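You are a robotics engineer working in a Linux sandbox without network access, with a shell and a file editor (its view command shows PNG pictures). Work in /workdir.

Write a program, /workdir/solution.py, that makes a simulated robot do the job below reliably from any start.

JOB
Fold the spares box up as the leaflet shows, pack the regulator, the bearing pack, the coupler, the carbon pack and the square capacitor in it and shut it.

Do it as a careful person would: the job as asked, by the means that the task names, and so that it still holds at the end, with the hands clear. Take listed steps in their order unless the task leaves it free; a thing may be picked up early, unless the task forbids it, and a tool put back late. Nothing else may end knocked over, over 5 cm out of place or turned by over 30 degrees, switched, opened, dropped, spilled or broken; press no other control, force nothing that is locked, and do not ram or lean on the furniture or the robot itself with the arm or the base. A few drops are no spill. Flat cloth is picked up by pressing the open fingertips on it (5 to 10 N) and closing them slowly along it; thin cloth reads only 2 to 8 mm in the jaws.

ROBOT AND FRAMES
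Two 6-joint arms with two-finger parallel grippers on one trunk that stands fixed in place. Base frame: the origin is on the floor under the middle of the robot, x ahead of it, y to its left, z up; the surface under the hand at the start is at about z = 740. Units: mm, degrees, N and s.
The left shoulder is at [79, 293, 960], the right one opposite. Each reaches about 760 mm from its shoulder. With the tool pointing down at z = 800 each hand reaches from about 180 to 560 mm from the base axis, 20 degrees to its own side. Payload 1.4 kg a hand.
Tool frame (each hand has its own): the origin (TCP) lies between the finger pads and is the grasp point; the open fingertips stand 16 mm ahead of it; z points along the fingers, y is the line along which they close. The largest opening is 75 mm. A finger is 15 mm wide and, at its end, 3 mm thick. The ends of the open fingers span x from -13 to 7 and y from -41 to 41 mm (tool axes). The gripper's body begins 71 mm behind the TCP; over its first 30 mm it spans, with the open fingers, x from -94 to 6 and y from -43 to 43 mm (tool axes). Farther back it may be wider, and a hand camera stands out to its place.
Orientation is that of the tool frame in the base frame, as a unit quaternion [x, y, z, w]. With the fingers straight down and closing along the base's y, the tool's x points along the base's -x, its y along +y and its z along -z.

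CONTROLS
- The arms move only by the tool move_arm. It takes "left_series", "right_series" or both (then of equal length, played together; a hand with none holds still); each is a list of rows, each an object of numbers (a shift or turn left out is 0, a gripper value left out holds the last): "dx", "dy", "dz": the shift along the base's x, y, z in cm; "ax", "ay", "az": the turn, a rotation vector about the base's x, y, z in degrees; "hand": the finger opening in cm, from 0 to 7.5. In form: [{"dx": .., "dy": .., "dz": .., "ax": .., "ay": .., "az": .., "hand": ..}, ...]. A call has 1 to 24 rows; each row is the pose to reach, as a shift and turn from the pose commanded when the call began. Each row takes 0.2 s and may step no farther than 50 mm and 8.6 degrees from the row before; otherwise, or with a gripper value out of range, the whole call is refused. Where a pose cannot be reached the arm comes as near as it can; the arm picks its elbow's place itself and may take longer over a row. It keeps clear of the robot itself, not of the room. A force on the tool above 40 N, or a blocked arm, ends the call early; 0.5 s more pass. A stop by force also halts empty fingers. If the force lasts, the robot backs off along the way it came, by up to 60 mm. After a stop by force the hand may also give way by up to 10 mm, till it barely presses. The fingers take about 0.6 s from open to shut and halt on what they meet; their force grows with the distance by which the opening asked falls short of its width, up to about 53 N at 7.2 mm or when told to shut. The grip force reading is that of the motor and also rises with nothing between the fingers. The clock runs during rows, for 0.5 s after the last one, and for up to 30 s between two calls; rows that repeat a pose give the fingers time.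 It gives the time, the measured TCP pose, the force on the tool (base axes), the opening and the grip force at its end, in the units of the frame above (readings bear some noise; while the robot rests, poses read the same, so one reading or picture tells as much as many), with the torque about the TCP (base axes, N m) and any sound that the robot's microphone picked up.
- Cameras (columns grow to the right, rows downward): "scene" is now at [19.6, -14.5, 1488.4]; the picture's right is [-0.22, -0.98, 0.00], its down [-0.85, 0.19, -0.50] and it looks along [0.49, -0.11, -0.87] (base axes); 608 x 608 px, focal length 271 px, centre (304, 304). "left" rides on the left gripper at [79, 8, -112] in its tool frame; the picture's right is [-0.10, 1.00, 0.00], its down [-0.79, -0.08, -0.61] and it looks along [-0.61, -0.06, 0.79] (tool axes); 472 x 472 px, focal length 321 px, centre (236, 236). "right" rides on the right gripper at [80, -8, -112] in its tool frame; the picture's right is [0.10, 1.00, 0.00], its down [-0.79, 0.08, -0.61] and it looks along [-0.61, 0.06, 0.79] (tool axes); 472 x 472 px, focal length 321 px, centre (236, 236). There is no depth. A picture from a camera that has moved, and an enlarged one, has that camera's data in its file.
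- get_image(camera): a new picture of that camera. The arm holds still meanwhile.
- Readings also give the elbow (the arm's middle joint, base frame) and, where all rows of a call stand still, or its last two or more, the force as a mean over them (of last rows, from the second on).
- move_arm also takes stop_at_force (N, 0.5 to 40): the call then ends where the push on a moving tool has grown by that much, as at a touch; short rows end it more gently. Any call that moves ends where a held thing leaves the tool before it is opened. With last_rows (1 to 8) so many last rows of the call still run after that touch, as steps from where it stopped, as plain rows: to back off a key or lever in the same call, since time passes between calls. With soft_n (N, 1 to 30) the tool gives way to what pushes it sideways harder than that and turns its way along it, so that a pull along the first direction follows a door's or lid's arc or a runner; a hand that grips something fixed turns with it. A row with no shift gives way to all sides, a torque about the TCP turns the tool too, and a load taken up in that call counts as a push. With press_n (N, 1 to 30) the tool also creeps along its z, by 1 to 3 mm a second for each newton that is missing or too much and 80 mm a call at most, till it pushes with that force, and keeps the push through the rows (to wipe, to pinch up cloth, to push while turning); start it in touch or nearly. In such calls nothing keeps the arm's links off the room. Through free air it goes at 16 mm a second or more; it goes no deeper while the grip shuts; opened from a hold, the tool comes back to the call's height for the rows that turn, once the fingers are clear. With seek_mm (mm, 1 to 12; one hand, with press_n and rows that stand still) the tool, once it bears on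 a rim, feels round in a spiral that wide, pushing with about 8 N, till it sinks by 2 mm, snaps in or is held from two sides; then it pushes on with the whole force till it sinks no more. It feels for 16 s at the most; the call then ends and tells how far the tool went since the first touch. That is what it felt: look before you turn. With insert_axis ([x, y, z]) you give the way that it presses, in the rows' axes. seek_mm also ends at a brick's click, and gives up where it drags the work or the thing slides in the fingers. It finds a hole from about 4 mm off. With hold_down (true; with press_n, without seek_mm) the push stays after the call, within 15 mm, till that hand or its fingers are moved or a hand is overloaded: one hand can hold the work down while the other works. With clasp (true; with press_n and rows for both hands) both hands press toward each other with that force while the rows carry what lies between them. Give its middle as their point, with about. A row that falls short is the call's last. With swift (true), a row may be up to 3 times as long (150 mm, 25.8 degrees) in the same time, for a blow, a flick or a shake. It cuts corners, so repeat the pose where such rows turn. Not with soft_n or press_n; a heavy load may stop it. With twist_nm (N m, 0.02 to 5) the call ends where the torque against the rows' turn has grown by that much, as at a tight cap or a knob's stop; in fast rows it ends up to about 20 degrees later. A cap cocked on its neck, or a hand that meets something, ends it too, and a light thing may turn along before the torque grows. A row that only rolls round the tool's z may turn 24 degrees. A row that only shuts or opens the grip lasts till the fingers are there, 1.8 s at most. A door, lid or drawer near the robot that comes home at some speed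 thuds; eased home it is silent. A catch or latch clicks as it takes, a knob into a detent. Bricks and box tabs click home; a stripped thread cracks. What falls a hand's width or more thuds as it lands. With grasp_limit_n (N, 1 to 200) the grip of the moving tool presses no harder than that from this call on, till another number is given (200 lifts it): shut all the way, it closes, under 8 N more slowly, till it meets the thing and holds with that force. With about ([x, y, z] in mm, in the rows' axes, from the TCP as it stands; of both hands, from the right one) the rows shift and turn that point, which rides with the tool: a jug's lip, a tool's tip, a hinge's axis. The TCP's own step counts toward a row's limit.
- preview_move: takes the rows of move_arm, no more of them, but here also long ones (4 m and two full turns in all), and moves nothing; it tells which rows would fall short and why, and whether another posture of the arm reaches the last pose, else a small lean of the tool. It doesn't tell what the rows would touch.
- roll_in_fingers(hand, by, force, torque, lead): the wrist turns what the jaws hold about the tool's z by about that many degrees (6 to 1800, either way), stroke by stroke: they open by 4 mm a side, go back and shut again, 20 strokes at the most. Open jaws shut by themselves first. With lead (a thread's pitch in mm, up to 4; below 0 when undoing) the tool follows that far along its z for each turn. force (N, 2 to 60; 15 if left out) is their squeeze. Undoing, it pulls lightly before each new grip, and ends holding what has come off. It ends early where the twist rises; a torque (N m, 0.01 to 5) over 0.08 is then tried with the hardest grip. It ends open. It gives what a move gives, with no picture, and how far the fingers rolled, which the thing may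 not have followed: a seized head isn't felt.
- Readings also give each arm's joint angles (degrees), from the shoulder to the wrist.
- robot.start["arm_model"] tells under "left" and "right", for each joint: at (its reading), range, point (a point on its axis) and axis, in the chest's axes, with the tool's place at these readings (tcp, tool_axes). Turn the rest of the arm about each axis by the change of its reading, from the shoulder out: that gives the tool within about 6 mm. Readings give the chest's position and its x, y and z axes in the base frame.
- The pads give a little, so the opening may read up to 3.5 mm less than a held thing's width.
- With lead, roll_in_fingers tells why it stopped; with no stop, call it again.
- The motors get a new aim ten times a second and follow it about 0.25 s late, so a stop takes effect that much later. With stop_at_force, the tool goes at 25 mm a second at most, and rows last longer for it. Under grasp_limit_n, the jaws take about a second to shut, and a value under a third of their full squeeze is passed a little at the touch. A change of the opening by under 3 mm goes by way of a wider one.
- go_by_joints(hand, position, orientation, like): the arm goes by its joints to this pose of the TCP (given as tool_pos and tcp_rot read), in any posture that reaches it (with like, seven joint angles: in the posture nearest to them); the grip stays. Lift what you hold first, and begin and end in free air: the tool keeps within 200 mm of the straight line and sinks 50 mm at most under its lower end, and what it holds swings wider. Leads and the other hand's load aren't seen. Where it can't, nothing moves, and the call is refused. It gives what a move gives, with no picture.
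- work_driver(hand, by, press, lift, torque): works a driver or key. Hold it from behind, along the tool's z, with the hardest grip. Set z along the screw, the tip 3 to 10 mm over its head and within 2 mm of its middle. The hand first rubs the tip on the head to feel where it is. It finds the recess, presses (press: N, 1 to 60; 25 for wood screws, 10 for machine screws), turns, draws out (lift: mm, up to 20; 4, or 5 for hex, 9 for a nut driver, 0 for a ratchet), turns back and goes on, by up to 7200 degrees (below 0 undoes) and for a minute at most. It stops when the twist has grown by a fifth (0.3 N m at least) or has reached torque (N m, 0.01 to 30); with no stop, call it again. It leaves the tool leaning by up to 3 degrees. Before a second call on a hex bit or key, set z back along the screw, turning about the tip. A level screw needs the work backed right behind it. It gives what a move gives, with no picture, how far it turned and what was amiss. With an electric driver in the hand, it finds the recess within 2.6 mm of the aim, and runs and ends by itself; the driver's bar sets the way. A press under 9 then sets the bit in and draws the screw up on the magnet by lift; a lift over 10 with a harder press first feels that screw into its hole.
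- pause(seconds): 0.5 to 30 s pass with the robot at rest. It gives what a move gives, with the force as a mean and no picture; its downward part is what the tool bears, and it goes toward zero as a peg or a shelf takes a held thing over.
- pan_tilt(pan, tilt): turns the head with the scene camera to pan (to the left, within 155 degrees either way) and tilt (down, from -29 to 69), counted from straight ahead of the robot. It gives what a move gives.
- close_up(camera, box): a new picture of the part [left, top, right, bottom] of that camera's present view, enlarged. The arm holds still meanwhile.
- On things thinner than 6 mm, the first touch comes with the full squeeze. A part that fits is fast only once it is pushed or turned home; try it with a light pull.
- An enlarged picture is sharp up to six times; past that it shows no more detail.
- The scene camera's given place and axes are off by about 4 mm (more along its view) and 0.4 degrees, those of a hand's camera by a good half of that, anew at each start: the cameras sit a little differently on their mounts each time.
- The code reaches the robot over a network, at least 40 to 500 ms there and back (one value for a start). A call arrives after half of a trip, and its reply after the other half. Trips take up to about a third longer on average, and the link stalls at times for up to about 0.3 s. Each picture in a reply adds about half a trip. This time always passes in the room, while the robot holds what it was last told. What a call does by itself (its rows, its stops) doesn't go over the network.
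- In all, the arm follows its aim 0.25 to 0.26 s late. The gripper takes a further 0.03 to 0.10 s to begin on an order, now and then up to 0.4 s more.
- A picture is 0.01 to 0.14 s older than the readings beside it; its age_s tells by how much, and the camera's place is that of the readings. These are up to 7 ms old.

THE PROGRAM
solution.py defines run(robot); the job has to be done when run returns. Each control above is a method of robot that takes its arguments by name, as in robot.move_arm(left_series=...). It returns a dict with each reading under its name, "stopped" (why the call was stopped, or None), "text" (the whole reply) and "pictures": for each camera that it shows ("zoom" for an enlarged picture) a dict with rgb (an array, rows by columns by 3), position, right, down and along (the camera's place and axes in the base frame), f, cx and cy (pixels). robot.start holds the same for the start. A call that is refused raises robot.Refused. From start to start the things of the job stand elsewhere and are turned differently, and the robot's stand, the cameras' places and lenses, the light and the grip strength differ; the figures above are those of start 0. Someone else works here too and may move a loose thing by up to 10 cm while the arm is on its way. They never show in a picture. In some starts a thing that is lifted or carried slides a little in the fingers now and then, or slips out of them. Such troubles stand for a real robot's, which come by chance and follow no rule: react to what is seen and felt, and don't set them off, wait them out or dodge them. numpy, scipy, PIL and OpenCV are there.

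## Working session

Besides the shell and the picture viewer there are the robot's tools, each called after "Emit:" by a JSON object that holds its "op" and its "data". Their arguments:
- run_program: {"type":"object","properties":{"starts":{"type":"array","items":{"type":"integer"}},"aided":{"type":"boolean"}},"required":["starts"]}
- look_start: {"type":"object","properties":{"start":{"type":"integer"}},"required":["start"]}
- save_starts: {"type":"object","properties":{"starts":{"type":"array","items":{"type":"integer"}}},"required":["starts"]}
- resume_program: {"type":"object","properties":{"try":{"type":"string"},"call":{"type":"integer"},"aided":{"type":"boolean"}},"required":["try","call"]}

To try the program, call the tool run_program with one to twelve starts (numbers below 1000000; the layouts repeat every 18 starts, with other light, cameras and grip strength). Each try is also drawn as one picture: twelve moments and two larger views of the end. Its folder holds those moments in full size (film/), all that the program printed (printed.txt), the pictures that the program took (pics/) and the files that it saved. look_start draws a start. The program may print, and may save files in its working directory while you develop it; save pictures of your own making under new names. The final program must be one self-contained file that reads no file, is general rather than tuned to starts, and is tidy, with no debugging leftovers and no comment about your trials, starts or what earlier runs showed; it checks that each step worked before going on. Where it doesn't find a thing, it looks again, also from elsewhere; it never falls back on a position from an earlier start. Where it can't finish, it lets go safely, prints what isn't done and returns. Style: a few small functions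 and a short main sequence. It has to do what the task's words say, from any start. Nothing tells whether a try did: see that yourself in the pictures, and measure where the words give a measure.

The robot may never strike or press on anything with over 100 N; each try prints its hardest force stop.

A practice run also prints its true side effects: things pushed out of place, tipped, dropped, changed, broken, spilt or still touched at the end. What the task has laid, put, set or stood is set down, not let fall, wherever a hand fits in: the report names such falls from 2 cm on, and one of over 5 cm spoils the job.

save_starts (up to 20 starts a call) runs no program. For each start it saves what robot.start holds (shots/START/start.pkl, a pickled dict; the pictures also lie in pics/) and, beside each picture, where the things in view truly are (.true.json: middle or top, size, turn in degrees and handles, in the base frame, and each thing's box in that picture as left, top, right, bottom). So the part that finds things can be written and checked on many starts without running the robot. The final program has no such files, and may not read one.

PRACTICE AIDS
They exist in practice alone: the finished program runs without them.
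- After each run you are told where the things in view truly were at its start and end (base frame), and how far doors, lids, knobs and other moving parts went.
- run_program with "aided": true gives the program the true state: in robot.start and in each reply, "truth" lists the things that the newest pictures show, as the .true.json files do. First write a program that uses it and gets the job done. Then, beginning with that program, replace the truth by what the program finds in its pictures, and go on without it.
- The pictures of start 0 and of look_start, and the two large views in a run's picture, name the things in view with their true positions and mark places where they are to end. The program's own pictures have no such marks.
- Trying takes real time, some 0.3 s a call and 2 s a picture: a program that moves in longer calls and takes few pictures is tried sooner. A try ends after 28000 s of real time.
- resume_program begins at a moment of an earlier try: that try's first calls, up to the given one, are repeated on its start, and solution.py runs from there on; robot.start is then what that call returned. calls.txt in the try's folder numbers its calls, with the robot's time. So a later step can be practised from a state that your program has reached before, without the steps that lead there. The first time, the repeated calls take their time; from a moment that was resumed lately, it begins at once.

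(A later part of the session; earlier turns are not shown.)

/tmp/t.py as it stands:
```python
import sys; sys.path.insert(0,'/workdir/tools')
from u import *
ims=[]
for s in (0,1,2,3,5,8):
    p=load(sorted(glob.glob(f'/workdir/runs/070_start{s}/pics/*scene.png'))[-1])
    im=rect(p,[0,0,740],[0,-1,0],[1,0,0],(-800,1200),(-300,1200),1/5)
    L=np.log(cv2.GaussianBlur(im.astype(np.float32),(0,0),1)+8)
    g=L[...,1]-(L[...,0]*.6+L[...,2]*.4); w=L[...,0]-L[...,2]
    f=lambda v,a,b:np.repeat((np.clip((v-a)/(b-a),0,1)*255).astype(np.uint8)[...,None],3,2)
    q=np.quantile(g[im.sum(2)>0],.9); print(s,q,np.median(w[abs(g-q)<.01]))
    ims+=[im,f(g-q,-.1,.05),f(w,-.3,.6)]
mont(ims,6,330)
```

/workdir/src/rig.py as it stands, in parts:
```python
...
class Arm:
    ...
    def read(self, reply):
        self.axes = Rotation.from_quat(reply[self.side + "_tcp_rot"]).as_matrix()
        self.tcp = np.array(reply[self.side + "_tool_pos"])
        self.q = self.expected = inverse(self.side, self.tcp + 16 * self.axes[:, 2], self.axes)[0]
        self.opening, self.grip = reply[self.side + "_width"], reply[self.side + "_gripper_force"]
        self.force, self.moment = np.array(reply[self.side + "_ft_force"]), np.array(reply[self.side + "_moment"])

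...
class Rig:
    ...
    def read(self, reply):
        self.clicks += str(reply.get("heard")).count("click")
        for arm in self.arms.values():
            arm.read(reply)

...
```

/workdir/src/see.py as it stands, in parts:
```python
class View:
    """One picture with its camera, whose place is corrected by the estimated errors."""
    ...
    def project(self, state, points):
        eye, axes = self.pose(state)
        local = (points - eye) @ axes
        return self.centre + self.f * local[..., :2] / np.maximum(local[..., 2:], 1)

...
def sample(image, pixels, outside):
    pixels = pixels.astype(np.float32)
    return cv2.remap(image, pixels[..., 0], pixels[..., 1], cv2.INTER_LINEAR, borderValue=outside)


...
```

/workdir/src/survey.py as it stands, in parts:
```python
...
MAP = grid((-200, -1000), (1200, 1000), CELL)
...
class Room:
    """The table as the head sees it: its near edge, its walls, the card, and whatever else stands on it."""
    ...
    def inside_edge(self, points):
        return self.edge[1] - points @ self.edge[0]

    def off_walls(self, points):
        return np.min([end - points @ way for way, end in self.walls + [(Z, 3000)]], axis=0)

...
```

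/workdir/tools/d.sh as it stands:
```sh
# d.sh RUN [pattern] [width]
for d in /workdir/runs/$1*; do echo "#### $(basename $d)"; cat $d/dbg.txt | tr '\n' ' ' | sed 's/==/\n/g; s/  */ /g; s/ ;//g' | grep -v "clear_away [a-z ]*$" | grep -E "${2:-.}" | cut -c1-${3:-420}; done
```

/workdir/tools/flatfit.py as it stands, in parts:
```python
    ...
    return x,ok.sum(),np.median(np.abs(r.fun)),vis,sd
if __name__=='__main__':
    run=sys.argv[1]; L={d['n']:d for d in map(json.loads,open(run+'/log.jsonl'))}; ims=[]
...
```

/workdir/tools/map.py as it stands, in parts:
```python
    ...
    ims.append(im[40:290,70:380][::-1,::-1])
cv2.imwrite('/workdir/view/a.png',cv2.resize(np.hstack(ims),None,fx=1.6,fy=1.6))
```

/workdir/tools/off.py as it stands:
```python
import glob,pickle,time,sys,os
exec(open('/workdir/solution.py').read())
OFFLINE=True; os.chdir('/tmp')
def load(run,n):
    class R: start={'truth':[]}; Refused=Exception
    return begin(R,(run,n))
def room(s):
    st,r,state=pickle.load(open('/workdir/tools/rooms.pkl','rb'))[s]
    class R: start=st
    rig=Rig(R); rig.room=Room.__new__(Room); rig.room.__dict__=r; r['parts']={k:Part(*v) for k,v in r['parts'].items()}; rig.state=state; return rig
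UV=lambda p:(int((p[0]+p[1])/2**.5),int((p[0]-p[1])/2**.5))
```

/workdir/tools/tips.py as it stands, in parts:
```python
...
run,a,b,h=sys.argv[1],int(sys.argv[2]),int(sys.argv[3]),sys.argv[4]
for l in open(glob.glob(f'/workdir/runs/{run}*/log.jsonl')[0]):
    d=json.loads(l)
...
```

```bash
cd /workdir; sh tools/d.sh 076 . 520
```

```text
#### 076_start0
squ 0.72 [2 5 1]; car 0.81 [5 6 2]; cou 0.70 [ 5 7 -31]; bea 0.82 [ 5 7 -1]; reg 0.60 [6 6 0]; 
 [22] clear_away square capacitor plan l20 le=12 sp=30 tu=90 tw=0 ti=0 sh=0 | l20 le=12 sp=8 ti=0 tu=150 go=0 hand squ 0.79 [-4 -1 5]; hand squ 0.80 [-4 -1 5]; w37 w37 w37 hand squ 0.82 [-3 3 3]; 
 [34] peel left side plan r20 al=0 fl=180 sk=0 1.6:72/3/0.8 1.2:70/12/1.1 62:70/14/N21/3 61:70/12/N24/10 60:69/9/N25/18 58:68/11/N25/28 56:66/9/N30/38 54:57/0/N31/18 53:54/0/N28/18 [57] RESULT box [327, -203, 117] ls=18 
 [57] squeeze left side plan r20 pe=146 al=0 fl=180 sk=0 75:75/0/N10/18 75:75/0/N20/18 56:68/14/N17/18 56:68/13/N22/18 55:68/11/N28/22 54:67/13/N27/28 53:66/9/N28/35 52:64/10/N27/42 51:62/10/N30/48 49:60/9/N32/55 left side: the right arm was stopped: stopped in row 3 (right hand): the force on the tool passed its limit at 40 N (the readings are from after the stop); the commanded pose is now the measured one [74] RESULT box [325, -201, 117] ls=27 
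 [74] squeeze left side plan r20 pe=146 al=0 fl=180 sk=0 75:75/0/N12/26 75:75/0/N21/26 57:70/16/N23/26 57:70/15/N25/26 56:69/12/N29/30 54:68/12/N30/38 53:66/12/N30/46 51:64/10/N28/53 49:61/9/N34/61 47:52/7/N30/72 46:46/0/N28/83 44:46/0/N28/87 [95] RESULT box [322, -200, 117] ls=43 
 [95] squeeze left side plan r20 pe=146 al=0 fl=180 sk=0 75:75/0/N14/43 75:75/0/N16/43 58:64/2/N18/55 58:60/1/N21/60 54:56/0/N27/70 50:51/0/N28/83 45:46/0/N31/94 40:40/0/N31/106 34:34/0/N28/116 27:27/0/N29/129 20:20/5/N26/138 15:18/6/N22/140 [115] RESULT box [322, -200, 117] ls=74 
 [115] squeeze left side plan r20 pe=146 al=0 fl=180 sk=0 75:74/0/N14/74 75:74/0/N18/84 70:69/0/N17/89 70:69/0/N26/90 66:65/0/N30/97 61:61/0/N27/104 56:60/0/N30/106 51:49/0/N29/120 45:45/0/N26/127 39:39/0/N30/135 35:34/3/N27/141 29:31/3/N23/143 [136] RESULT box [322, -200, 117] lbe=-7 ls=85 
 [136] peel right side plan r19 al=50 fl=0 sk=0 1.9:72/5/0.7 1.4:70/6/1.0 1.1:67/8/0.9 0.8:64/10/1.0 0.4:62/15/1.3 54:62/15/N24/1 53:62/14/N25/8 51:61/11/N28/15 49:60/10/N29/25 48:59/8/N30/35 46:58/6/N28/44 44:45/0/N26/20 [162] RESULT box [321, -197, 117] 
 [162] squeeze right side plan r19 pe=146 al=50 fl=0 sk=0 75:75/0/N12/20 75:75/0/N24/20 56:68/12/N24/20 56:67/15/N25/20 55:67/13/N28/22 54:66/9/N28/29 53:65/11/N27/36 52:64/12/N31/43 50:58/10/N29/47 49:52/6/N28/50 47:50/3/N28/43 46:47/4/N28/47 [181] RESULT box [323, -205, 116] 
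 [181] squeeze right side plan r19 pe=146 al=50 fl=0 sk=0 75:75/0/N12/24 75:75/0/N22/24 56:66/14/N23/24 56:66/14/N27/24 56:66/12/N30/26 54:65/13/N28/34 53:64/14/N29/41 51:61/10/N30/48 49:58/8/N30/56 48:56/7/N29/62 right side: the right arm was stopped: stopped in row 3 (right hand): the force on the tool passed its limit at 40 N (the readings are from after the stop); the commanded pose is now the measured one [199] RESULT box [325, -211, 115] 
 [199] squeeze right side plan r19 pe=146 al=25 fl=0 sk=0 75:75/0/N12/32 75:75/0/N23/32 57:57/4/N23/49 57:57/3/N26/49 56:56/0/N28/52 54:56/0/N29/57 53:53/0/N29/66 51:53/0/N30/71 49:49/0/N29/79 48:49/0/N27/83 46:49/0/N30/87 44:44/0/N30/96 [220] RESULT box [325, -211, 115] 
 [220] squeeze right side plan r19 pe=146 al=25 fl=0 sk=0 75:75/0/N13/45 75:75/0/N15/45 59:61/2/N15/58 59:60/0/N23/59 55:56/0/N26/69 51:51/0/N27/80 46:46/0/N30/92 41:40/0/N29/102 35:35/0/N28/112 27:26/0/N27/129 22:24/2/N29/136 18:18/7/N24/139 [240] RESULT box [326, -213, 115] 
 [240] squeeze right side plan r19 pe=146 al=25 fl=0 sk=0 75:75/0/N12/75 75:74/0/N16/85 70:70/0/N14/90 70:70/0/N24/91 66:69/0/N27/94 61:60/0/N28/107 56:56/0/N28/113 51:49/0/N27/123 45:47/0/N29/126 39:39/2/N28/139 35:35/4/N29/143 30:30/5/N23/147 [261] RESULT box [326, -213, 115] 
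 [261] push_ear right front ear plan l11 pe=155 fi=-80 la=0 le=24 sw=-22 | r19 x=0 y=55 ro=-80 le=0 sw=0 [268] ear w0 g41 F[9 3 2] at[ 52 -18 8] dp[ 6 1 -5] box [326, -213, 115] rbe=-13 rfe=155 rs=77 [276] RESULT box [326, -213, 115] 
 [276] push_ear left back ear plan r14 pe=155 fi=0 la=140 le=-14 sw=0 | l11 x=0 y=-110 ro=0 le=42 sw=-20 [284] ear w0 g39 F[-4 -6 -4] at[-38 34 15] dp[ -8 -11 2] box [327, -211, 113] lbe=158 lfe=-7 ls=91 rfe=86 [292] RESULT box [328, -213, 113] lbe=88 ls=86 
 [292] push_ear left front ear plan r8 pe=155 fi=80 la=-110 le=24 sw=0 | l13 x=50 y=-110 ro=80 le=30 sw=0 [300] ear w0 g40 F[0 7 4] at[-59 -33 6] dp[-7 1 -7] box [316, -207, 106] lfe=155 ls=77 [307] RESULT box [318, -208, 106] ls=75 
 [307] push_ear right back ear [315] RESULT box [335, -235, 49] tilt1 lfe=87 [323] RESULT box [355, -211, 50] tilt2 lbe=87 [331] RESULT box [348, -224, 47] tilt3 [339] RESULT box [338, -241, 43] tilt2 fw=1 wt=2 plan l-3 pe=155 fi=0 la=-140 le=24 sw=-22 | r19 x=0 y=-110 ro=0 le=0 sw=0 [346] ear w0 g41 F[ -1 -21 -8] at[14 47 8] dp[ 7 19 -5] box [354, -251, 37] fw=-0 rbe=100 rs=92 [354] RESULT box [356, -250, 35] 
 [354] push_ear right back ear plan l7 pe=155 fi=0 la=-140 le=24 sw=-22 | r19 x=0 y=-110 ro=0 le=0 sw=0 [361] ear w0 g41 F[ 2 -21 -8] at[15 34 19] dp[8 9 6] box [374, -260, 27] rbe=107 rs=91 wt=0 [369] RESULT box [376, -257, 26] 
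 [369] push_ear right back ear [377] RESULT box [357, -223, 16] plan l9 pe=155 fi=0 la=-140 le=24 sw=-22 | r17 x=0 y=-110 ro=0 le=0 sw=0 [384] ear w0 g41 F[ 9 -16 -5] at[21 15 24] dp[ 8 -4 11] box [358, -224, 15] rbe=137 rs=68 [392] RESULT box [358, -223, 15] 
 [392] push_ear right back ear plan l8 pe=155 fi=0 la=-140 le=24 sw=-22 | r17 x=0 y=-110 ro=-80 le=0 sw=0 [399] ear w0 g41 F[ 7 -13 -5] at[26 16 21] dp[10 -3 8] box [358, -223, 15] rbe=143 rs=63 [407] RESULT box [358, -223, 15] 
 [407] bow front wall [415] RESULT box [352, -245, 4] plan r16 al=-55 fl=0 sk=-10 [420] tipped w2 g53 F[ 8 -5 -4] at[ 87 -35 117] dp[ -4 -16 -8] box [351, -302, 4] tilt42 bw=-2 fw=42 rbe=83 rs=89 [424] RESULT box [351, -246, 6] fw=20 iw=1 
 [424] raise_wall front wall plan r10 al=10 fl=180 sk=24 | l12 x=0 y=15 ro=-80 le=30 sw=-20 [433] guide w75 g0 F[ 0 -1 -3] at[ -10 -162 40] dp[0 3 1] box [352, -248, 6] bw=0 [436] guide w75 g0 F[-3 5 4] at[ -14 -132 38] dp[-4 -6 -5] box [352, -248, 6] [439] guide w75 g0 F[-4 7 6] at[-11 -99 46] dp[-1 1 -4] box [352, -248, 6] fw=30 wt=2 [442] guide w75 g0 F[-2 7 6] at[-10 -86 50] dp[ 0 -5 -6] box [352, -248, 6] fw=38 [445] guide w75 g0 F[-4 9 6] at[-10 -81 54] dp[-1 -6 -6] box [352, -248, 6] fw=45 wt=1 [448] guide w
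 [459] squeeze wall top plan r14 pe=125 al=12 fl=180 sk=6 41:54/0/N2/2 43:41/4/N6/6 44:42/6/N20/11 LEFT TOOL 38:38/4/N3/15 36:39/5/N31/29 34:36/12/N31/37 33:36/11/N29/38 31:36/11/N30/39 29:36/11/N32/40 27:36/12/N32/42 25:36/12/N30/43 23:36/11/N31/46 [482] RESULT box [348, -265, 7] fw=43 iw=2 wt=24 
 [482] squeeze wall top plan r10 pe=125 al=12 fl=180 sk=6 75:75/0/N11/24 75:75/0/N21/24 57:62/16/N25/24 57:62/13/N26/24 56:61/10/N26/28 55:60/13/N26/32 53:58/10/N26/37 52:56/9/N27/41 51:55/4/N27/45 49:52/7/N28/46 48:52/6/N28/46 47:50/4/N29/49 [504] RESULT box [348, -255, 5] fw=12 iw=-0 rfe=85 
 [504] squeeze wall top plan r11 pe=125 al=12 fl=180 sk=6 75:74/0/N13/25 75:74/0/N24/25 57:66/15/N21/25 57:65/14/N25/25 56:65/10/N26/28 55:64/13/N27/33 54:63/8/N28/37 52:61/8/N28/42 51:59/7/N29/46 49:57/6/N30/52 48:54/7/N29/56 47:50/7/N29/60 [526] RESULT box [346, -253, 4] iw=1 wt=33 
 [526] squeeze wall top plan r12 pe=125 al=12 fl=180 sk=6 75:75/0/N14/33 75:75/0/N19/33 57:64/3/N17/38 57:58/2/N23/43 56:58/0/N24/48 54:58/0/N25/51 53:54/0/N25/58 50:53/0/N27/63 49:49/0/N32/70 47:49/0/N30/75 46:44/0/N30/83 43:44/0/N29/88 [547] RESULT box [344, -257, 4] wt=50 END Trouble('the wall top does not stay folded') [('run', 1731), ('fold_front', 1617), ('fold', 1563)] 
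#### 076_start12
squ 0.73 [ 7 1 -2]; car 0.68 [ 6 2 -1]; cou 0.65 [ 10 0 -44]; bea 0.81 [6 4 1]; reg 0.57 [10 0 2]; 
 [21] clear_away carbon pack plan l16 le=22 sp=30 tu=0 tw=-8 ti=20 sh=0 | l20 le=22 sp=8 ti=20 tu=180 go=1 hand car 0.62 [-2 -4 -1]; hand car 0.64 [ 0 -4 -1]; w27 w27 w27 hand car 0.59 [-3 -2 0]; 
 [33] peel right side plan r20 al=0 fl=0 sk=0 2.5:72/4/0.8 2.1:69/6/1.1 1.8:68/17/1.2 60:68/16/N26/3 59:68/14/N27/10 58:67/10/N26/18 56:66/10/N27/28 54:56/0/N26/11 52:52/0/N26/11 51:52/0/N28/11 [57] RESULT box [418, -154, 153] 
 [57] peel right side plan r20 al=0 fl=0 sk=0 3.3:72/2/0.5 2.7:70/5/0.8 2.3:67/11/0.9 59:66/13/N26/13 58:66/10/N27/20 56:64/13/N28/28 54:63/12/N27/39 53:60/8/N27/49 51:56/7/N27/57 49:54/4/N27/66 [80] RESULT box [415, -152, 153] 
 [80] squeeze right side plan r20 pe=146 al=0 fl=0 sk=0 75:74/0/N12/30 75:74/0/N24/30 57:69/16/N25/30 57:69/16/N23/31 56:68/16/N29/36 54:61/4/N28/54 52:52/0/N27/68 50:49/0/N27/77 48:49/0/N28/81 47:46/0/N26/88 45:45/0/N28/92 42:45/0/N27/96 [101] RESULT box [415, -152, 153] 
 [101] squeeze right side plan r20 pe=146 al=0 fl=0 sk=0 75:75/0/N14/53 75:75/0/N18/53 61:63/0/N18/69 61:64/0/N27/67 57:57/0/N26/81 53:54/0/N27/90 48:48/0/N27/101 43:42/0/N26/110 37:39/0/N28/116 29:28/0/N28/135 25:26/4/N28/138 20:20/7/N22/142 [124] RESULT box [415, -151, 153] 
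 [124] squeeze right side plan r19 pe=146 al=0 fl=0 sk=0 75:75/0/N13/82 75:74/0/N18/85 67:67/0/N14/93 67:65/0/N27/96 63:61/0/N27/102 58:57/0/N26/108 53:53/0/N26/114 48:46/0/N28/123 43:42/0/N28/129 38:38/0/N27/136 34:35/1/N23/140 30:32/3/N24/143 [146] RESULT box [414, -151, 153] rbe=-7 
 [146] peel left side plan r19 al=25 fl=180 sk=0 1.4:72/1/0.4 0.8:70/4/1.0 0.5:69/16/1.1 61:69/16/N23/4 59:68/13/N25/10 58:67/11/N23/19 56:66/11/N22/30 54:64/7/N20/40 53:61/4/N20/49 51:55/0/N19/21 [175] RESULT box [417, -152, 153] 
 [175] squeeze left side plan r20 pe=146 al=0 fl=180 sk=0 75:75/0/N15/21 75:75/0/N26/21 56:68/14/N23/23 56:69/15/N29/22 55:68/10/N25/27 54:67/12/N24/34 53:64/8/N22/41 52:56/7/N21/46 50:53/3/N20/50 48:48/0/N17/23 47:48/0/N17/23 45:46/0/N16/23 [197] RESULT box [412, -150, 154] 
 [197] squeeze left side plan r20 pe=146 al=0 fl=180 sk=0 75:75/0/N13/23 75:75/0/N25/23 56:71/14/N23/23 56:71/15/N29/23 56:70/11/N25/27 54:69/12/N25/35 53:66/8/N23/42 51:63/8/N21/49 50:52/5/N18/49 48:48/0/N16/26 47:48/0/N16/26 45:46/0/N16/26 [218] RESULT box [407, -147, 154] 
 [218] squeeze left side plan r20 pe=146 al=0 fl=180 sk=0 75:75/0/N13/26 75:74/0/N25/26 57:71/14/N22/26 57:71/14/N28/25 56:70/10/N27/30 54:69/10/N25/38 53:67/9/N24/46 51:57/6/N20/52 49:51/4/N20/54 48:50/0/N19/60 46:47/1/N17/64 44:46/0/N16/70 [239] RESULT box [403, -145, 155] 
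 [239] squeeze left side plan r20 pe=146 al=0 fl=180 sk=0 75:75/0/N15/35 75:74/0/N20/35 57:61/4/N17/46 57:58/2/N27/51 55:57/0/N25/55 53:54/0/N25/64 51:54/0/N24/68 49:50/0/N22/76 47:50/0/N22/80 44:46/0/N20/88 42:41/0/N20/97 38:37/0/N25/105 [261] RESULT box [403, -145, 155] 
 [261] squeeze left side plan r20 pe=146 al=0 fl=180 sk=0 75:75/0/N12/55 75:75/0/N17/55 62:63/0/N22/71 62:62/0/N24/72 58:58/0/N26/82 54:54/0/N24/92 49:49/0/N24/101 43:44/0/N22/109 37:38/0/N27/118 29:30/0/N27/132 25:25/4/N25/138 20:22/5/N21/140 [283] RESULT box [404, -145, 155] 
 [283] push_ear left back ear plan r15 pe=155 fi=-80 la=110 le=0 sw=0 | l14 x=0 y=-110 ro=80 le=42 sw=0 [290] ear w0 g43 F[-8 -6 -2] at[-53 15 16] dp[-9 -4 2] box [406, -148, 154] lbe=150 ls=71 rfe=-7 rs=85 [297] RESULT box [406, -148, 154] 
 [297] push_ear left front ear [306] RESULT box [366, -142, 135] lbe=84 plan r13 pe=155 fi=-30 la=-55 le=12 sw=22 | l12 x=50 y=-110 ro=80 le=15 sw=0 [314] ear w0 g40 F[2 8 2] at[-56 -53 8] dp[ 1 3 -5] box [363, -142, 134] lfe=158 ls=76 [321] RESULT box [363, -142, 134] 
 [321] push_ear right front ear plan l9 pe=155 fi=-80 la=0 le=24 sw=-22 | r17 x=-50 y=150 ro=-80 le=0 sw=0 [328] ear w0 g43 F[11 3 4] at[ 55 -14 8] dp[ 5 2 -5] box [363, -142, 134] rfe=157 rs=81 [335] RESULT box [363, -142, 134] 
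 [335] push_ear right back ear [344] RESULT box [359, -97, -156] plan r14 pe=155 fi=80 la=0 le=0 sw=22 | l12 x=-50 y=-50 ro=0 le=15 sw=0 [351] ear w0 g39 F[ 7 -3 4] at[76 36 8] dp[ 9 -3 -5] box [358, -97, -156] lfe=90 ls=83 rbe=168 rfe=88 rs=80 [358] RESULT box [358, -97, -156] rbe=95 
 [358] bow front wall plan l15 al=0 fl=0 sk=-20 [364] tipped w2 g56 F[ 0 -3 -9] at[-92 -51 80] dp[-1 0 0] box [341, -70, -156] tilt51 bw=-1 fw=46 lfe=89 ls=89 [368] RESULT box [361, -107, -156] 
 [368] raise_wall front wall plan l12 al=10 fl=0 sk=24 | r11 x=0 y=15 ro=-80 le=30 sw=0 [374] guide w75 g0 F[-3 5 -4] at[ -9 -166 40] dp[ 1 -1 0] box [365, -102, -156] bw=0 fw=23 [376] guide w75 g0 F[ 2 2 -5] at[ -10 -124 44] dp[0 0 0] box [365, -102, -156] fw=24 [379] guide w75 g0 F[-3 12 -6] at[-12 -99 50] dp[-2 -2 -1] box [365, -102, -156] fw=33 iw=3 wt=3 [382] guide w75 g0 F[ 8 15 -14] at[-11 -87 56] dp[-1 -6 -1] box [367, -107, -156] fw=42 iw=-1 wt=0 [385] guide w75 g0 F[ -1 22 -12] at[-12 -79 60] dp[-2 -5 0] 
 [398] squeeze wall top [406] RESULT box [359, -103, -164] [416] RESULT box [360, -138, 167] plan r10 pe=125 al=-12 fl=0 sk=-6 44:52/2/N0/-8 45:45/3/N6/-3 44:45/4/N18/21 LEFT TOOL LEFT TOOL 38:41/1/N1/8 36:38/8/N30/24 34:38/3/N28/27 33:35/11/N27/31 31:35/10/N26/31 29:35/10/N28/31 27:35/9/N29/31 25:35/9/N36/32 wall top: the right arm was stopped: stopped in row 3 (right hand): the force on the tool passed its limit at 42 N (the readings are from after the stop); the commanded pose is now the measured one [437] RESUL
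 [437] squeeze wall top plan r11 pe=125 al=-12 fl=0 sk=-6 44:57/1/N2/11 44:43/3/N8/14 44:44/6/N19/20 LEFT TOOL 38:38/2/N4/18 36:38/4/N33/29 34:36/14/N31/33 33:35/10/N28/33 31:35/11/N29/32 29:35/11/N28/32 27:35/10/N28/31 25:35/10/N34/32 23:35/10/N35/32 wall top: the right arm was stopped: stopped in row 3 (right hand): the force on the tool passed its limit at 40 N (the readings are from after the stop); the commanded pose is now the measured one [459] RESULT box [348, -154, 161] rbe=94 
 [459] squeeze wall top plan r11 pe=125 al=-12 fl=0 sk=-6 43:45/0/N1/13 44:42/1/N6/13 44:42/2/N20/21 38:40/1/N30/23 36:38/1/N28/27 34:34/51/N28/34 33:35/21/N29/32 31:35/6/N28/32 29:34/9/N27/32 27:34/8/N26/31 25:34/9/N28/30 23:34/9/N31/30 [484] RESULT box [357, -137, 160] 
 [484] squeeze wall top plan r7 pe=125 al=-12 fl=0 sk=-13 39:38/0/N0/14 42:42/1/N9/19 44:42/2/N20/30 38:39/8/N30/31 36:39/8/N27/34 34:37/14/N28/37 33:37/12/N26/37 31:36/11/N25/37 29:36/9/N25/37 27:35/19/N25/38 25:35/9/N29/39 23:35/10/N30/38 [509] RESULT box [368, -117, 157] END Trouble('the wall top does not stay folded') [('run', 1731), ('fold_front', 1617), ('fold', 1563)] 
#### 076_start5
squ 0.78 [-11 4 0]; car 0.75 [-9 5 0]; cou 0.73 [-7 4 28]; bea 0.78 [-8 6 0]; reg 0.60 [-8 4 -1]; 
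 [21] clear_away bearing pack plan r20 le=30 sp=30 tu=0 tw=0 ti=0 sh=0 | r20 le=30 sp=8 ti=0 tu=285 go=2 hand bea 0.72 [ 0 -4 0]; hand bea 0.73 [ 0 -6 -2]; w39 w39 w39 hand bea 0.71 [ 0 -4 -3]; 
 [34] clear_away regulator plan l20 le=12 sp=30 tu=0 tw=0 ti=0 sh=0 | l20 le=12 sp=8 ti=0 tu=180 go=0 hand reg 0.71 [ 6 -16 3]; hand reg 0.37 [-64 4 -5]; hand reg 0.69 [ 2 -18 3]; w45 w45 w44 hand reg 0.63 [ 11 -12 -2]; hand reg 0.15 [-34 31 22]; 
 [47] clear_away carbon pack plan l20 le=30 sp=30 tu=270 tw=0 ti=0 sh=0 | l12 le=30 sp=8 ti=0 tu=225 go=0 hand car 0.51 [ 21 -28 4]; the carbon pack has moved car 0.75 [-2 6 0]; 
 [53] clear_away carbon pack plan l20 le=30 sp=30 tu=270 tw=0 ti=0 sh=0 | l12 le=30 sp=8 ti=0 tu=225 go=0 hand car 0.50 [ 20 -28 4]; the carbon pack has moved car 0.75 [-2 6 0]; 
 [59] clear_away carbon pack plan l20 le=30 sp=30 tu=270 tw=0 ti=0 sh=0 | l12 le=30 sp=8 ti=0 tu=225 go=0 hand car 0.50 [ 20 -28 4]; the carbon pack has moved car 0.76 [-2 6 0]; 
 [65] clear_away carbon pack plan l20 le=30 sp=30 tu=270 tw=0 ti=0 sh=0 | l12 le=30 sp=8 ti=0 tu=225 go=0 hand car 0.51 [ 20 -28 4]; the carbon pack has moved car 0.76 [-2 6 0]; 
 [71] clear_away carbon pack plan l20 le=30 sp=30 tu=270 tw=0 ti=0 sh=0 | l12 le=30 sp=8 ti=0 tu=225 go=0 hand car 0.51 [ 20 -27 4]; the carbon pack has moved car 0.75 [-2 6 0]; 
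 [77] clear_away carbon pack plan l20 le=30 sp=30 tu=270 tw=0 ti=0 sh=0 | l12 le=30 sp=8 ti=0 tu=225 go=0 hand car 0.50 [ 20 -27 4]; the carbon pack has moved car 0.75 [-2 6 0]; END Trouble('the carbon pack could not be moved') [('run', 1731), ('clear_table', 1592), ('handle', 1587)] 
```

```bash
cd /workdir; cat tools/l.py; grep -n "def squeeze(" -A16 runs/044*/solution.py; grep -n "def roll_over" -A8 runs/044*/solution.py; cat runs/044*/printed.txt | cut -c1-150 | head -40
```

```text
import sys,json,glob,numpy as np
a=sys.argv[1:]; run=glob.glob(f'/workdir/runs/{a[0]}*')[0]
for l in open(run+'/log.jsonl'):
    d=json.loads(l)
    if int(a[1])<=d['n']<=int(a[2]):
        print(d['n'],d['call'],d.get('clock'),*[[int(v) for v in d[h+k]] for h in a[3:] for k in('_tool_pos','_ft_force') if h+k in d],' '.join(''.join(w[0] for w in t['name'][11:].split())+f"={t['now']:.1f}" for t in sorted(d.get('truth',[]),key=lambda t:t['name']) if abs(t.get('now',0))>1.5))
639:def roll_over(at, foot, depth, pin, bite, angles):
640-    shapes = list(squeeze_shapes(depth, pin, bite, np.linspace(*angles, 100), 40))
641-    shapes = [shapes[i] for i in np.linspace(0, len(shapes) - 1, 11).astype(int)]
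642-    return shapes[0], [at(foot, lean, width - np.interp(angle + lean, (40, 70), (8, 2.5)), -1, PRESS, width)
643-                       for angle, lean, width in shapes], let_go(at, foot, shapes[-1][1])
644-
645-
646-def squeeze_path(state, side, name, depth, angle, peak, **how):
647-    """Pin the card beside the crease with one fingertip and roll the flap over toward it with the other."""
[161]   box [401, -109, 149] fw=17 iw=1 lbe=69 rbe=70 rfe=74 rs=84 wt=1
left 11 along=-10 flip=0 skew=-12 lean=26 | right 16 x=0 y=150 roll=-80 lean=0 sway=0
[169] rise w75 F[-4  4  4] at[  9 -69  48] dp[ -1 -18  -9] box [401, -109, 149] tilt4 bw=4 fw=51 iw=3 lfe=77 rfe=78 wt=5
[172] rise w75 F[15  7  2] at[ 10 -60  54] dp[ 0 -9 -3] box [401, -109, 149] tilt4 fw=62 iw=-2 lfe=81 rfe=81 wt=-2
[175]   box [402, -109, 149] bw=-0 fw=29 iw=1 lfe=74 rfe=73 wt=1
left 12 along=0 flip=0 skew=-20
miss -0.5 [180] cmdw 59 g0 w64 F[7 1 1] at[  -1 -133   13] dp[-2 -4  1] box [400, -110, 148] fw=26 iw=3 ls=76 rs=76 wt=4
[181] cmdw 54 g7 w56 F[ -9   4 -16] at[   0 -135    0] dp[-1 -4 -4] box [398, -113, 148] tilt1 fw=1 iw=14 wt=31
[182] cmdw 47 g0 w47 F[ -4   5 -21] at[   1 -128    6] dp[ 1 -3 -5] box [398, -113, 148] tilt1 iw=14 wt=57
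[183] cmdw 15 g0 w18 F[ 10  -1 -16] at[   0 -112    8] dp[-1 -5 -2] box [399, -113, 148] tilt1 iw=11 wt=109
[186]       box [398, -113, 148] fw=10 iw=1 wt=65
right 15 along=0 flip=0 skew=-13
miss -0.8 [192] cmdw 19 g0 w24 F[ -2  -4 -14] at[   3 -104   10] dp[ 3 -1  0] box [395, -118, 149] fw=0 iw=4 lfe=74 rfe=74 wt=116
[195]       box [395, -120, 149] fw=10 iw=1 lfe=74 rfe=73 wt=69
right 15 along=0 flip=0 skew=-13
miss -1.9 miss 0.8 [202] cmdw 19 g1 w20 F[ -2  -3 -11] at[   3 -104    8] dp[ 3  1 -2] box [391, -125, 149] fw=0 iw=5 wt=120
[205]       box [391, -127, 149] fw=10 iw=1 wt=69
left 11 along=-10 flip=0 skew=-12 lean=26 | right 16 x=0 y=150 roll=-80 lean=0 sway=0
[212] rise w75 F[-1  3  6] at[ 10 -94  30] dp[  0 -12 -10] box [391, -127, 149] fw=19
[213] rise w75 F[-1  5  4] at[  9 -79  46] dp[ -1 -28 -12] box [391, -127, 149] fw=47
[214] rise w52 F[10  2  0] at[  9 -81  43] dp[ -1 -20 -10] box [391, -127, 149] tilt1 bw=1 fw=57 lfe=78 rfe=78
[215] rise w48 F[-15   5  -1] at[  9 -78  47] dp[ -2 -16   0] box [391, -127, 149] tilt6 bw=5 fw=55 l=2 rfe=77
[218] 3N w48 F[2 3 3] at[  8 -79  37] dp[ -2 -16  -1] box [391, -127, 149] tilt6 fw=51 lfe=75 rfe=75
[221] 0N w42 F[-15   7  -3] at[  8 -79  32] dp[ -2 -14   3] box [391, -127, 149] tilt5 fw=57 lfe=78 l=0 rfe=78
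[222] home g20.2 w38 F[-18   6  -3] at[  8 -82  23] dp[ -2 -16   0] box [391, -127, 149] tilt2 bw=2 fw=62 lfe=80 rfe=80 wt=67
LEFT TOOL
[223] home g1.2 w29 F[-1  2  0] at[  7 -94  23] dp[0 0 0] box [392, -128, 148] tilt1 bw=0 fw=57 iw=-0 lfe=78 rfe=78 wt=57
[224] home g2.2 w21 F[-13   8  -3] at[  6 -96  21] dp[ -5 -22   3] box [392, -129, 148] fw=59 iw=-2 wt=54
[225] home g56.1 w2 F[-13   5  -4] at[  7 -82  29] dp[-3 -4 13] box [391, -130, 148] fw=90 lfe=90 rfe=90 wt=5
[226]      box [391, -130, 148] 
[229]   box [378, -153, 149] tilt1 fw=51 iw=-0 lfe=75 rfe=75 wt=34
```

```bash
cd /workdir; sed -i "s|a={F.get('spares box '+name,{}).get('now')}\")|a={F.get('spares box '+name,{}).get('now')} par={F.get('spares box '+par,{}).get('now')} {b.get('tilt','')}\")|" tools/t.py; python3 tools/t.py 076_start0 461 478 right wt; python3 tools/t.py 076_start12 418 434 right wt
```

```text
462 out[52.  6.] in[-21.2  22.6] lean12.6/13.6 sk-8/-6 w75 g0 F[-1  0 -4] M0.1 dp[ 8 -5  4] a=-1.3 par=37.7 0
463 out[37.1  1.6] in[-35.9  19.2] lean13.5/13.6 sk-6/-6 w75 g0 F[-4  2 -4] M-0.0 dp[ 0 -4  0] a=-1.3 par=37.2 0
464 out[41.5  1.8] in[-30.9  20.8] lean14.6/13.6 sk-7/-6 w75 g0 F[ 2  2 -4] M0.0 dp[ 0 -2  1] a=-1.3 par=37.2 0
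465 out[19.3  3.3] in[-33.7  14.3] lean11.4/13.3 sk-6/-6 w54 g0 F[-4  5  2] M0.0 dp[ 7 -3 -5] a=1.5 par=35.3 0
466 out[0.8 3.4] in[-40.1   9.4] lean8.2/6.6 sk-6/-6 w41 g4 F[-5  6 -6] M-0.5 dp[-6 -1 -1] a=6.0 par=46.1 0
467 out[0.3 5. ] in[-41.1   7.5] lean3.2/-0.2 sk-6/-6 w42 g6 F[ -3   4 -20] M-0.8 dp[-11  -1   4] a=10.8 par=46.1 0
468 out[-0.2  3.6] in[-41.5   8. ] lean5.9/2.5 sk-7/-6 w42 g4 F[-2  0 -2] M-0.3 dp[-13  -1   5] a=14.1 par=41.8 0
469 out[-2.3  4.9] in[-40.4   9.1] lean6.0/2.5 sk-6/-6 w38 g4 F[-2 -1 -3] M-0.3 dp[-13  -1   6] a=14.9 par=42.5 0
470 out[-6.2  1.4] in[-44.7   2.4] lean1.3/-3.0 sk-5/-6 w39 g5 F[ -3   5 -31] M-0.9 dp[-16   3  -1] a=28.9 par=38.8 1
471 out[-9.8  4.5] in[-45.6   2.4] lean-3.7/-8.5 sk-5/-6 w36 g12 F[ -3   3 -31] M-0.8 dp[-17   3  -2] a=36.8 par=43.3 1
472 out[-11.7   8.1] in[-46.9   2.7] lean-8.9/-13.9 sk-5/-5 w36 g11 F[ -2   3 -29] M-0.8 dp[-18   3  -2] a=37.6 par=49.0 1
473 out[-14.1   9.9] in[-48.7   1. ] lean-14.7/-19.2 sk-4/-5 w36 g11 F[ -1   1 -30] M-0.6 dp[-18   5  -4] a=38.8 par=54.8 1
474 out[-15.8  12.1] in[-49.4   0.1] lean-19.8/-24.5 sk-4/-5 w36 g11 F[ -1   0 -32] M-0.6 dp[-17   5  -4] a=40.0 par=59.9 1
475 out[-17.3  15.6] in[-49.7   0. ] lean-25.9/-29.8 sk-4/-5 w36 g12 F[  0  -2 -32] M-0.6 dp[-16   4  -4] a=41.7 par=65.6 1
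476 out[-18.5  19.1] in[-49.1   0.3] lean-31.6/-35.0 sk-4/-5 w36 g12 F[  0  -5 -30] M-0.6 dp[-14   3  -2] a=42.9 par=71.1 1
477 out[-21.   22.6] in[-49.8   0.6] lean-37.4/-40.1 sk-4/-5 w36 g11 F[  1  -5 -31] M-0.5 dp[-13   3   0] a=45.5 par=76.7 0
478 out[-21.7  23.3] in[-50.5   1.1] lean-37.8/-40.1 sk-4/-5 w36 g11 F[  2  -4 -31] M-0.5 dp[-13   2   0] a=45.5 par=77.0 0
418 out[45.8 77.5] in[-27.2  94.1] lean12.8/13.0 sk6/6 w75 g0 F[15  8  0] M0.2 dp[ 1 -2  1] a=-17.4 par=43.5 0
420 out[44.4  3.1] in[-28.6  20. ] lean13.0/13.0 sk6/6 w75 g0 F[ 9  6 -6] M0.2 dp[ 0 -3  2] a=-17.4 par=38.6 0
421 out[25.2  9. ] in[-25.4  20.8] lean13.0/13.0 sk7/6 w52 g2 F[-12  -6   0] M-0.1 dp[ 3 -3  2] a=-7.6 par=35.1 0
422 out[7.7 6.5] in[-36.2  14.3] lean9.8/6.4 sk6/6 w45 g3 F[-9 -6 -6] M-0.5 dp[-13  -6   4] a=-3.2 par=47.1 0
423 out[7.2 5.2] in[-37.4   8.7] lean4.3/-0.1 sk6/6 w45 g4 F[ -7  -2 -18] M-0.7 dp[-17  -6   5] a=21.4 par=36.2 1
424 out[2.4 4.4] in[-37.2   9.7] lean7.4/2.7 sk5/6 w40 g4 F[-4 -3 -3] M-0.1 dp[-19  -7   6] a=23.9 par=34.3 0
425 out[2.1 6.7] in[-37.  12.] lean7.5/2.7 sk5/6 w40 g3 F[-1  1 -1] M-0.1 dp[-21  -7   8] a=17.5 par=39.2 0
426 out[1.6 6.8] in[-38.7  12.6] lean7.9/2.7 sk5/6 w41 g1 F[ 5  3 -1] M0.0 dp[-22  -8   9] a=7.8 par=47.0 0
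427 out[-8.5 -1.6] in[-46.8   1.7] lean4.6/-2.9 sk6/6 w38 g8 F[ -4  -2 -30] M-0.4 dp[-31  -9  -3] a=23.6 par=41.7 0
428 out[-10.1   1. ] in[-47.7   1. ] lean-0.2/-8.4 sk6/6 w38 g3 F[ -5  -2 -28] M-0.7 dp[-31  -9  -5] a=27.0 par=45.3 0
429 out[-13.2   4.3] in[-48.1   1.1] lean-5.3/-13.8 sk6/6 w35 g11 F[ -3   0 -27] M-0.6 dp[-31  -9  -5] a=31.0 par=50.8 0
430 out[-14.1   7.1] in[-48.3   1. ] lean-10.3/-19.1 sk6/6 w35 g10 F[ -2   1 -26] M-0.6 dp[-30  -8  -5] a=31.2 par=56.1 0
431 out[-14.8  10.6] in[-48.1   1.2] lean-15.8/-24.4 sk6/6 w35 g10 F[  1   3 -28] M-0.6 dp[-28  -8  -5] a=31.3 par=61.5 0
432 out[-15.9  12.4] in[-48.1  -0.2] lean-21.6/-29.7 sk6/6 w35 g9 F[  3   3 -29] M-0.6 dp[-27  -8  -5] a=31.3 par=67.6 0
433 out[-18.1  13.9] in[-48.8  -2.1] lean-27.5/-34.9 sk5/5 w35 g9 F[  7   6 -36] M-0.7 dp[-25  -9  -6] a=32.0 par=73.4 0
434 out[-16.4  23.5] in[-45.2   5.1] lean-32.7/-40.1 sk6/5 w34 g6 F[ 4  3 -3] M-0.0 dp[-17  -5   2] a=29.7 par=79.1 0
```

```bash
cd /workdir; for r in 042 043; do echo "## $r"; cat runs/$r*/printed.txt | cut -c1-140 | grep -v "home\|N w" | head -22; done; grep -n "def snap_path" -A22 runs/043*/solution.py | tail -20
```

```text
## 042
[150]   box [403, -99, 150] lbe=69 lfe=73 ls=85 rbe=70 rfe=73 rs=83
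left 20 along=0 flip=180 skew=0
[157] tipped w2 F[-7 -3 -6] at[ 83 -63  73] dp[ -8 -14  -6] box [431, -63, 148] tilt43 bw=-2 fw=43 lfe=76 rfe=83 rs=87 wt=2
[158]      box [431, -63, 148] tilt43 
[160]   box [401, -109, 149] bw=-0 fw=17 iw=1 lfe=73 rfe=74 rs=84
left 12 along=0 flip=0 skew=-20
miss 0.3 [165] cmdw 53 g0 w60 F[12  2  2] at[   2 -141   15] dp[ 0  0 -1] box [399, -112, 149] ls=80
[166] cmdw 46 g8 w51 F[ -1   1 -13] at[   5 -140    2] dp[ 3  3 -3] box [390, -126, 149] tilt1 fw=1 iw=0 wt=4
[167] cmdw 43 g7 w47 F[ -8   4 -20] at[   7 -140    5] dp[ 5  1 -4] box [390, -126, 149] tilt1 iw=7 wt=6
[168] cmdw 33 g13 w42 F[ -7   4 -23] at[   6 -133   17] dp[ 4 -2  0] box [390, -126, 149] tilt1 iw=39 wt=6
[171]       box [390, -126, 149] fw=8 iw=20 wt=2
left 12 along=0 flip=0 skew=-20
miss -1.1 [176] cmdw 48 g0 w46 F[ -3   4 -20] at[   3 -141   19] dp[  2 -11  -4] box [384, -136, 149] fw=0 iw=27 wt=-0
[179]       box [382, -141, 150] fw=7 wt=2
right 15 along=0 flip=0 skew=-13
miss -0.5 [185] cmdw 45 g0 w44 F[ 2  7 -7] at[   2 -124   18] dp[ 2  2 -2] box [382, -140, 150] fw=0 iw=84 wt=15
[188]       box [382, -140, 150] fw=7 iw=48 wt=4
left 11 along=-10 flip=0 skew=-12 lean=26 | right 16 x=0 y=150 roll=-80 lean=0 sway=0
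[195] rise w75 F[-9  1  0] at[ 10 -46  68] dp[ 0  0 -4] box [382, -140, 150] 
[196] rise w75 F[ 1  1 -3] at[  11 -110   31] dp[1 0 3] box [382, -140, 150] fw=1 iw=43
[197] rise w75 F[-2  0  6] at[ 13 -51  51] dp[ 3  0 -6] box [382, -140, 150] fw=7
[198] rise w48 F[-15   3   0] at[ 10 -59  49] dp[0 3 2] box [382, -140, 150] 
## 043
[161]   box [401, -109, 149] fw=17 iw=1 lbe=69 lfe=73 rbe=70 rfe=74 rs=84 wt=1
left 11 along=-10 flip=0 skew=-12 lean=26 | right 16 x=0 y=55 roll=80 lean=15 sway=0
[170] rise w75 F[-3  4  4] at[  8 -70  47] dp[ -2 -19 -10] box [401, -109, 149] fw=58 lfe=80 rfe=80 rs=77 wt=4
the left arm was stopped: : row 1 (row 1: the arm would meet the other arm; short by 7.0 mm and 1.0 degrees)
right_tool_pos: [
670-    at, (R, t), (S, s) = stance(lying(state), name, **how), panel_frames(state)[parent], panel_frames(state)["floor"]
671-    slope = heading((out @ R.T @ S) @ np.c_[out, Z])
672-    lean = np.clip(33 - slope, -15, 20)
673-    pin = min(26, (polar(75, lean)[0] - 6) / polar(1, slope)[0] - depth)
674-    middle = np.r_[np.mean(outline, 0), 0] * (1 - np.abs(out)) + out * crease
675-    x, z = ((R @ (middle - out * pin + Z * CARD / 2) + t - s) @ S - middle) @ np.c_[out, Z] * (1, 0.8)
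676-    bite = min(polar(depth + pin, slope + lean)[1], depth - 0.6 * pin)
677-    (_, _, gap), roll, leave = roll_over(at, (x, CARD / 2), depth, pin, bite, (np.degrees(np.arcsin(bite / depth)), peak))
678-    land = [at((x, up), lean, 75, -1) for up in (height_of(state, name) + 55, z + 10, z)]
679-    catch = [at((x, z), lean, gap - 3, -1), at((x, z / 2), lean / 2, gap - 6, -1, (0, -4)),
680-             at((x, CARD / 2), 0, gap - 8, -1, (0, -14), gap)]
681-    return land, catch + roll, leave
682-
683-
684-DOWN = np.diag([-1.0, 1, -1])
685-SHUT_FINGERS = np.array([(x, y * (2.5 + up / 7), -up) for up in np.arange(0, 50, 4.0)
686-                         for x in (6, -6 - 0.9 * up) for y in (1, -1)])
687-
688-
689-def leaning(side, point, lean, sway=0):
```

```bash
cd /workdir; python3 tools/l.py 076_start12 385 398 | cut -c1-120 | sed 's/l[a-z]*=[0-9.-]* //g; s/r[a-z]*=[0-9.-]* //g'; ls runs/076_start12/pics | tail -40 | grep png | tr '\n' ' '; cat > tools/w.py <<'EOF'
# w.py RUN n0 n1 [cols size] : montage of recorded views
import sys,glob,pickle,cv2,numpy as np
def views(run):
    f=open(glob.glob(f'/workdir/runs/{run}*')[0]+'/views.pkl','rb')
    try:
        while 1: yield pickle.load(f)
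    except EOFError: pass
def montage(ims,cols,size,labels=()):
    ims=[cv2.resize(i,(size,size),interpolation=cv2.INTER_AREA) for i in ims]
    for i,l in zip(ims,labels): cv2.putText(i,l,(3,13),0,.45,(255,0,0),1)
    ims+=[ims[0]*0]*(-len(ims)%cols); cv2.imwrite('/workdir/view/a.png',np.vstack([np.hstack(ims[i:i+cols]) for i in range(0,len(ims),cols)])[...,::-1])
if __name__=='__main__':
    a=sys.argv[1:]; V=[v for v in views(a[0]) if int(a[1])<=v['n']<=int(a[2])]
    montage([cv2.imdecode(v['pic']['rgb'],1) for v in V],int(a[3]),int(a[4]),[f"{v['n']} {v['camera']} {v['tag']}" for v in V])
EOF
python3 tools/w.py 076_start0 339 361 3 400
```

```text
385 move_arm 831.7 fw=48.9 iw=-4.6 wt=-4.4
386 move_arm 832.8 fw=71.6 iw=-15.0 wt=-22.5
387 move_arm 833.8 fw=76.1 iw=-15.0 wt=-27.7
388 move_arm 834.7 fw=76.7 iw=-15.0 wt=-29.0
389 move_arm 835.7 fw=84.7 iw=-15.0 wt=-39.6
390 move_arm 836.7 fw=85.5 iw=-15.0 wt=-40.8
391 move_arm 837.6 fw=85.9 iw=-15.0 wt=-42.0
392 move_arm 840.4 fw=44.4 wt=-17.4
393 move_arm 843.0 fw=43.9 wt=-17.4
394 get_image None fw=43.9 wt=-17.4
395 get_image None fw=43.9 wt=-17.4
396 move_arm 848.9 fw=43.9 wt=-17.4
397 move_arm 854.1 rbe=94.5
398 close_up None rbe=94.5
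423_left.png 445_left.png 446_right.png 449_zoom.png 451_right.png 455_right.png 458_zoom.png 461_right.png 465_right.png 468_zoom.png 471_right.png 490_zoom.png 492_right.png 513_zoom.png 516_right.png 536_right.png 539_zoom.png 542_right.png 562_right.png 565_zoom.png 
```

View /workdir/view/a.png

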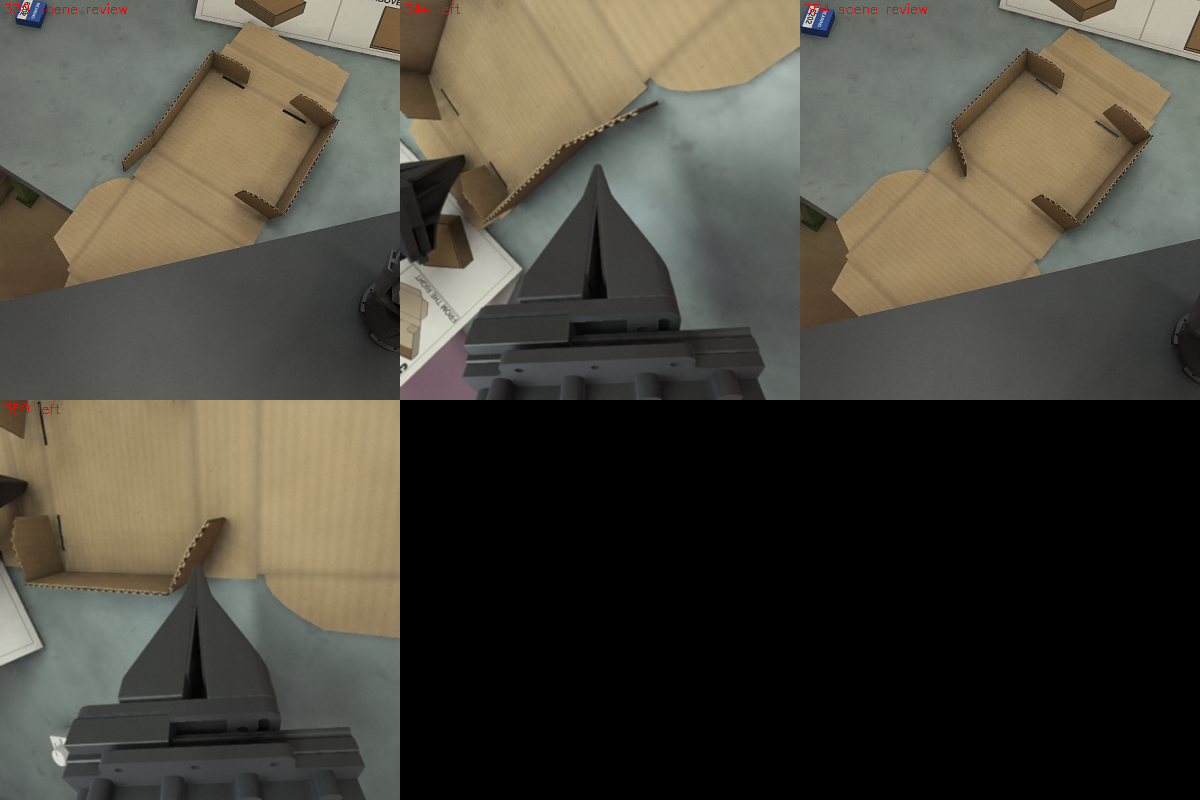

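```bash
cd /workdir; cat > tools/rm.py <<'EOF'
# rm.py RUN.. : room map
exec(open('/workdir/tools/off.py').read())
ims=[]
for run in sys.argv[1:]:
    ov=View.__new__(View); r=Room.__new__(Room); ov.__dict__,r.__dict__=pickle.load(open(glob.glob(f'/workdir/runs/{run}*/room.pkl')[0],'rb'))
    im=sample(ov.smooth,ov.project(np.zeros(35),MAP),0).astype(np.uint8); im2=im.copy()
    im2[r.bare]=im2[r.bare]*.7+(0,70,0); im2[r.clear<0]=im2[r.clear<0]*.5+(120,0,0); im2[~r.known]=im2[~r.known]*.5+(0,0,100); im2[(r.off_walls(MAP)<0)|(r.inside_edge(MAP)<0)]//=2
    ims.append(np.hstack([im[::-1,::-1],im2[::-1,::-1]]))
cv2.imwrite('/workdir/view/a.png',np.vstack(ims)[...,::-1])
EOF
python3 tools/rm.py 076_start0 076_start12
```

```text
(no output)
```

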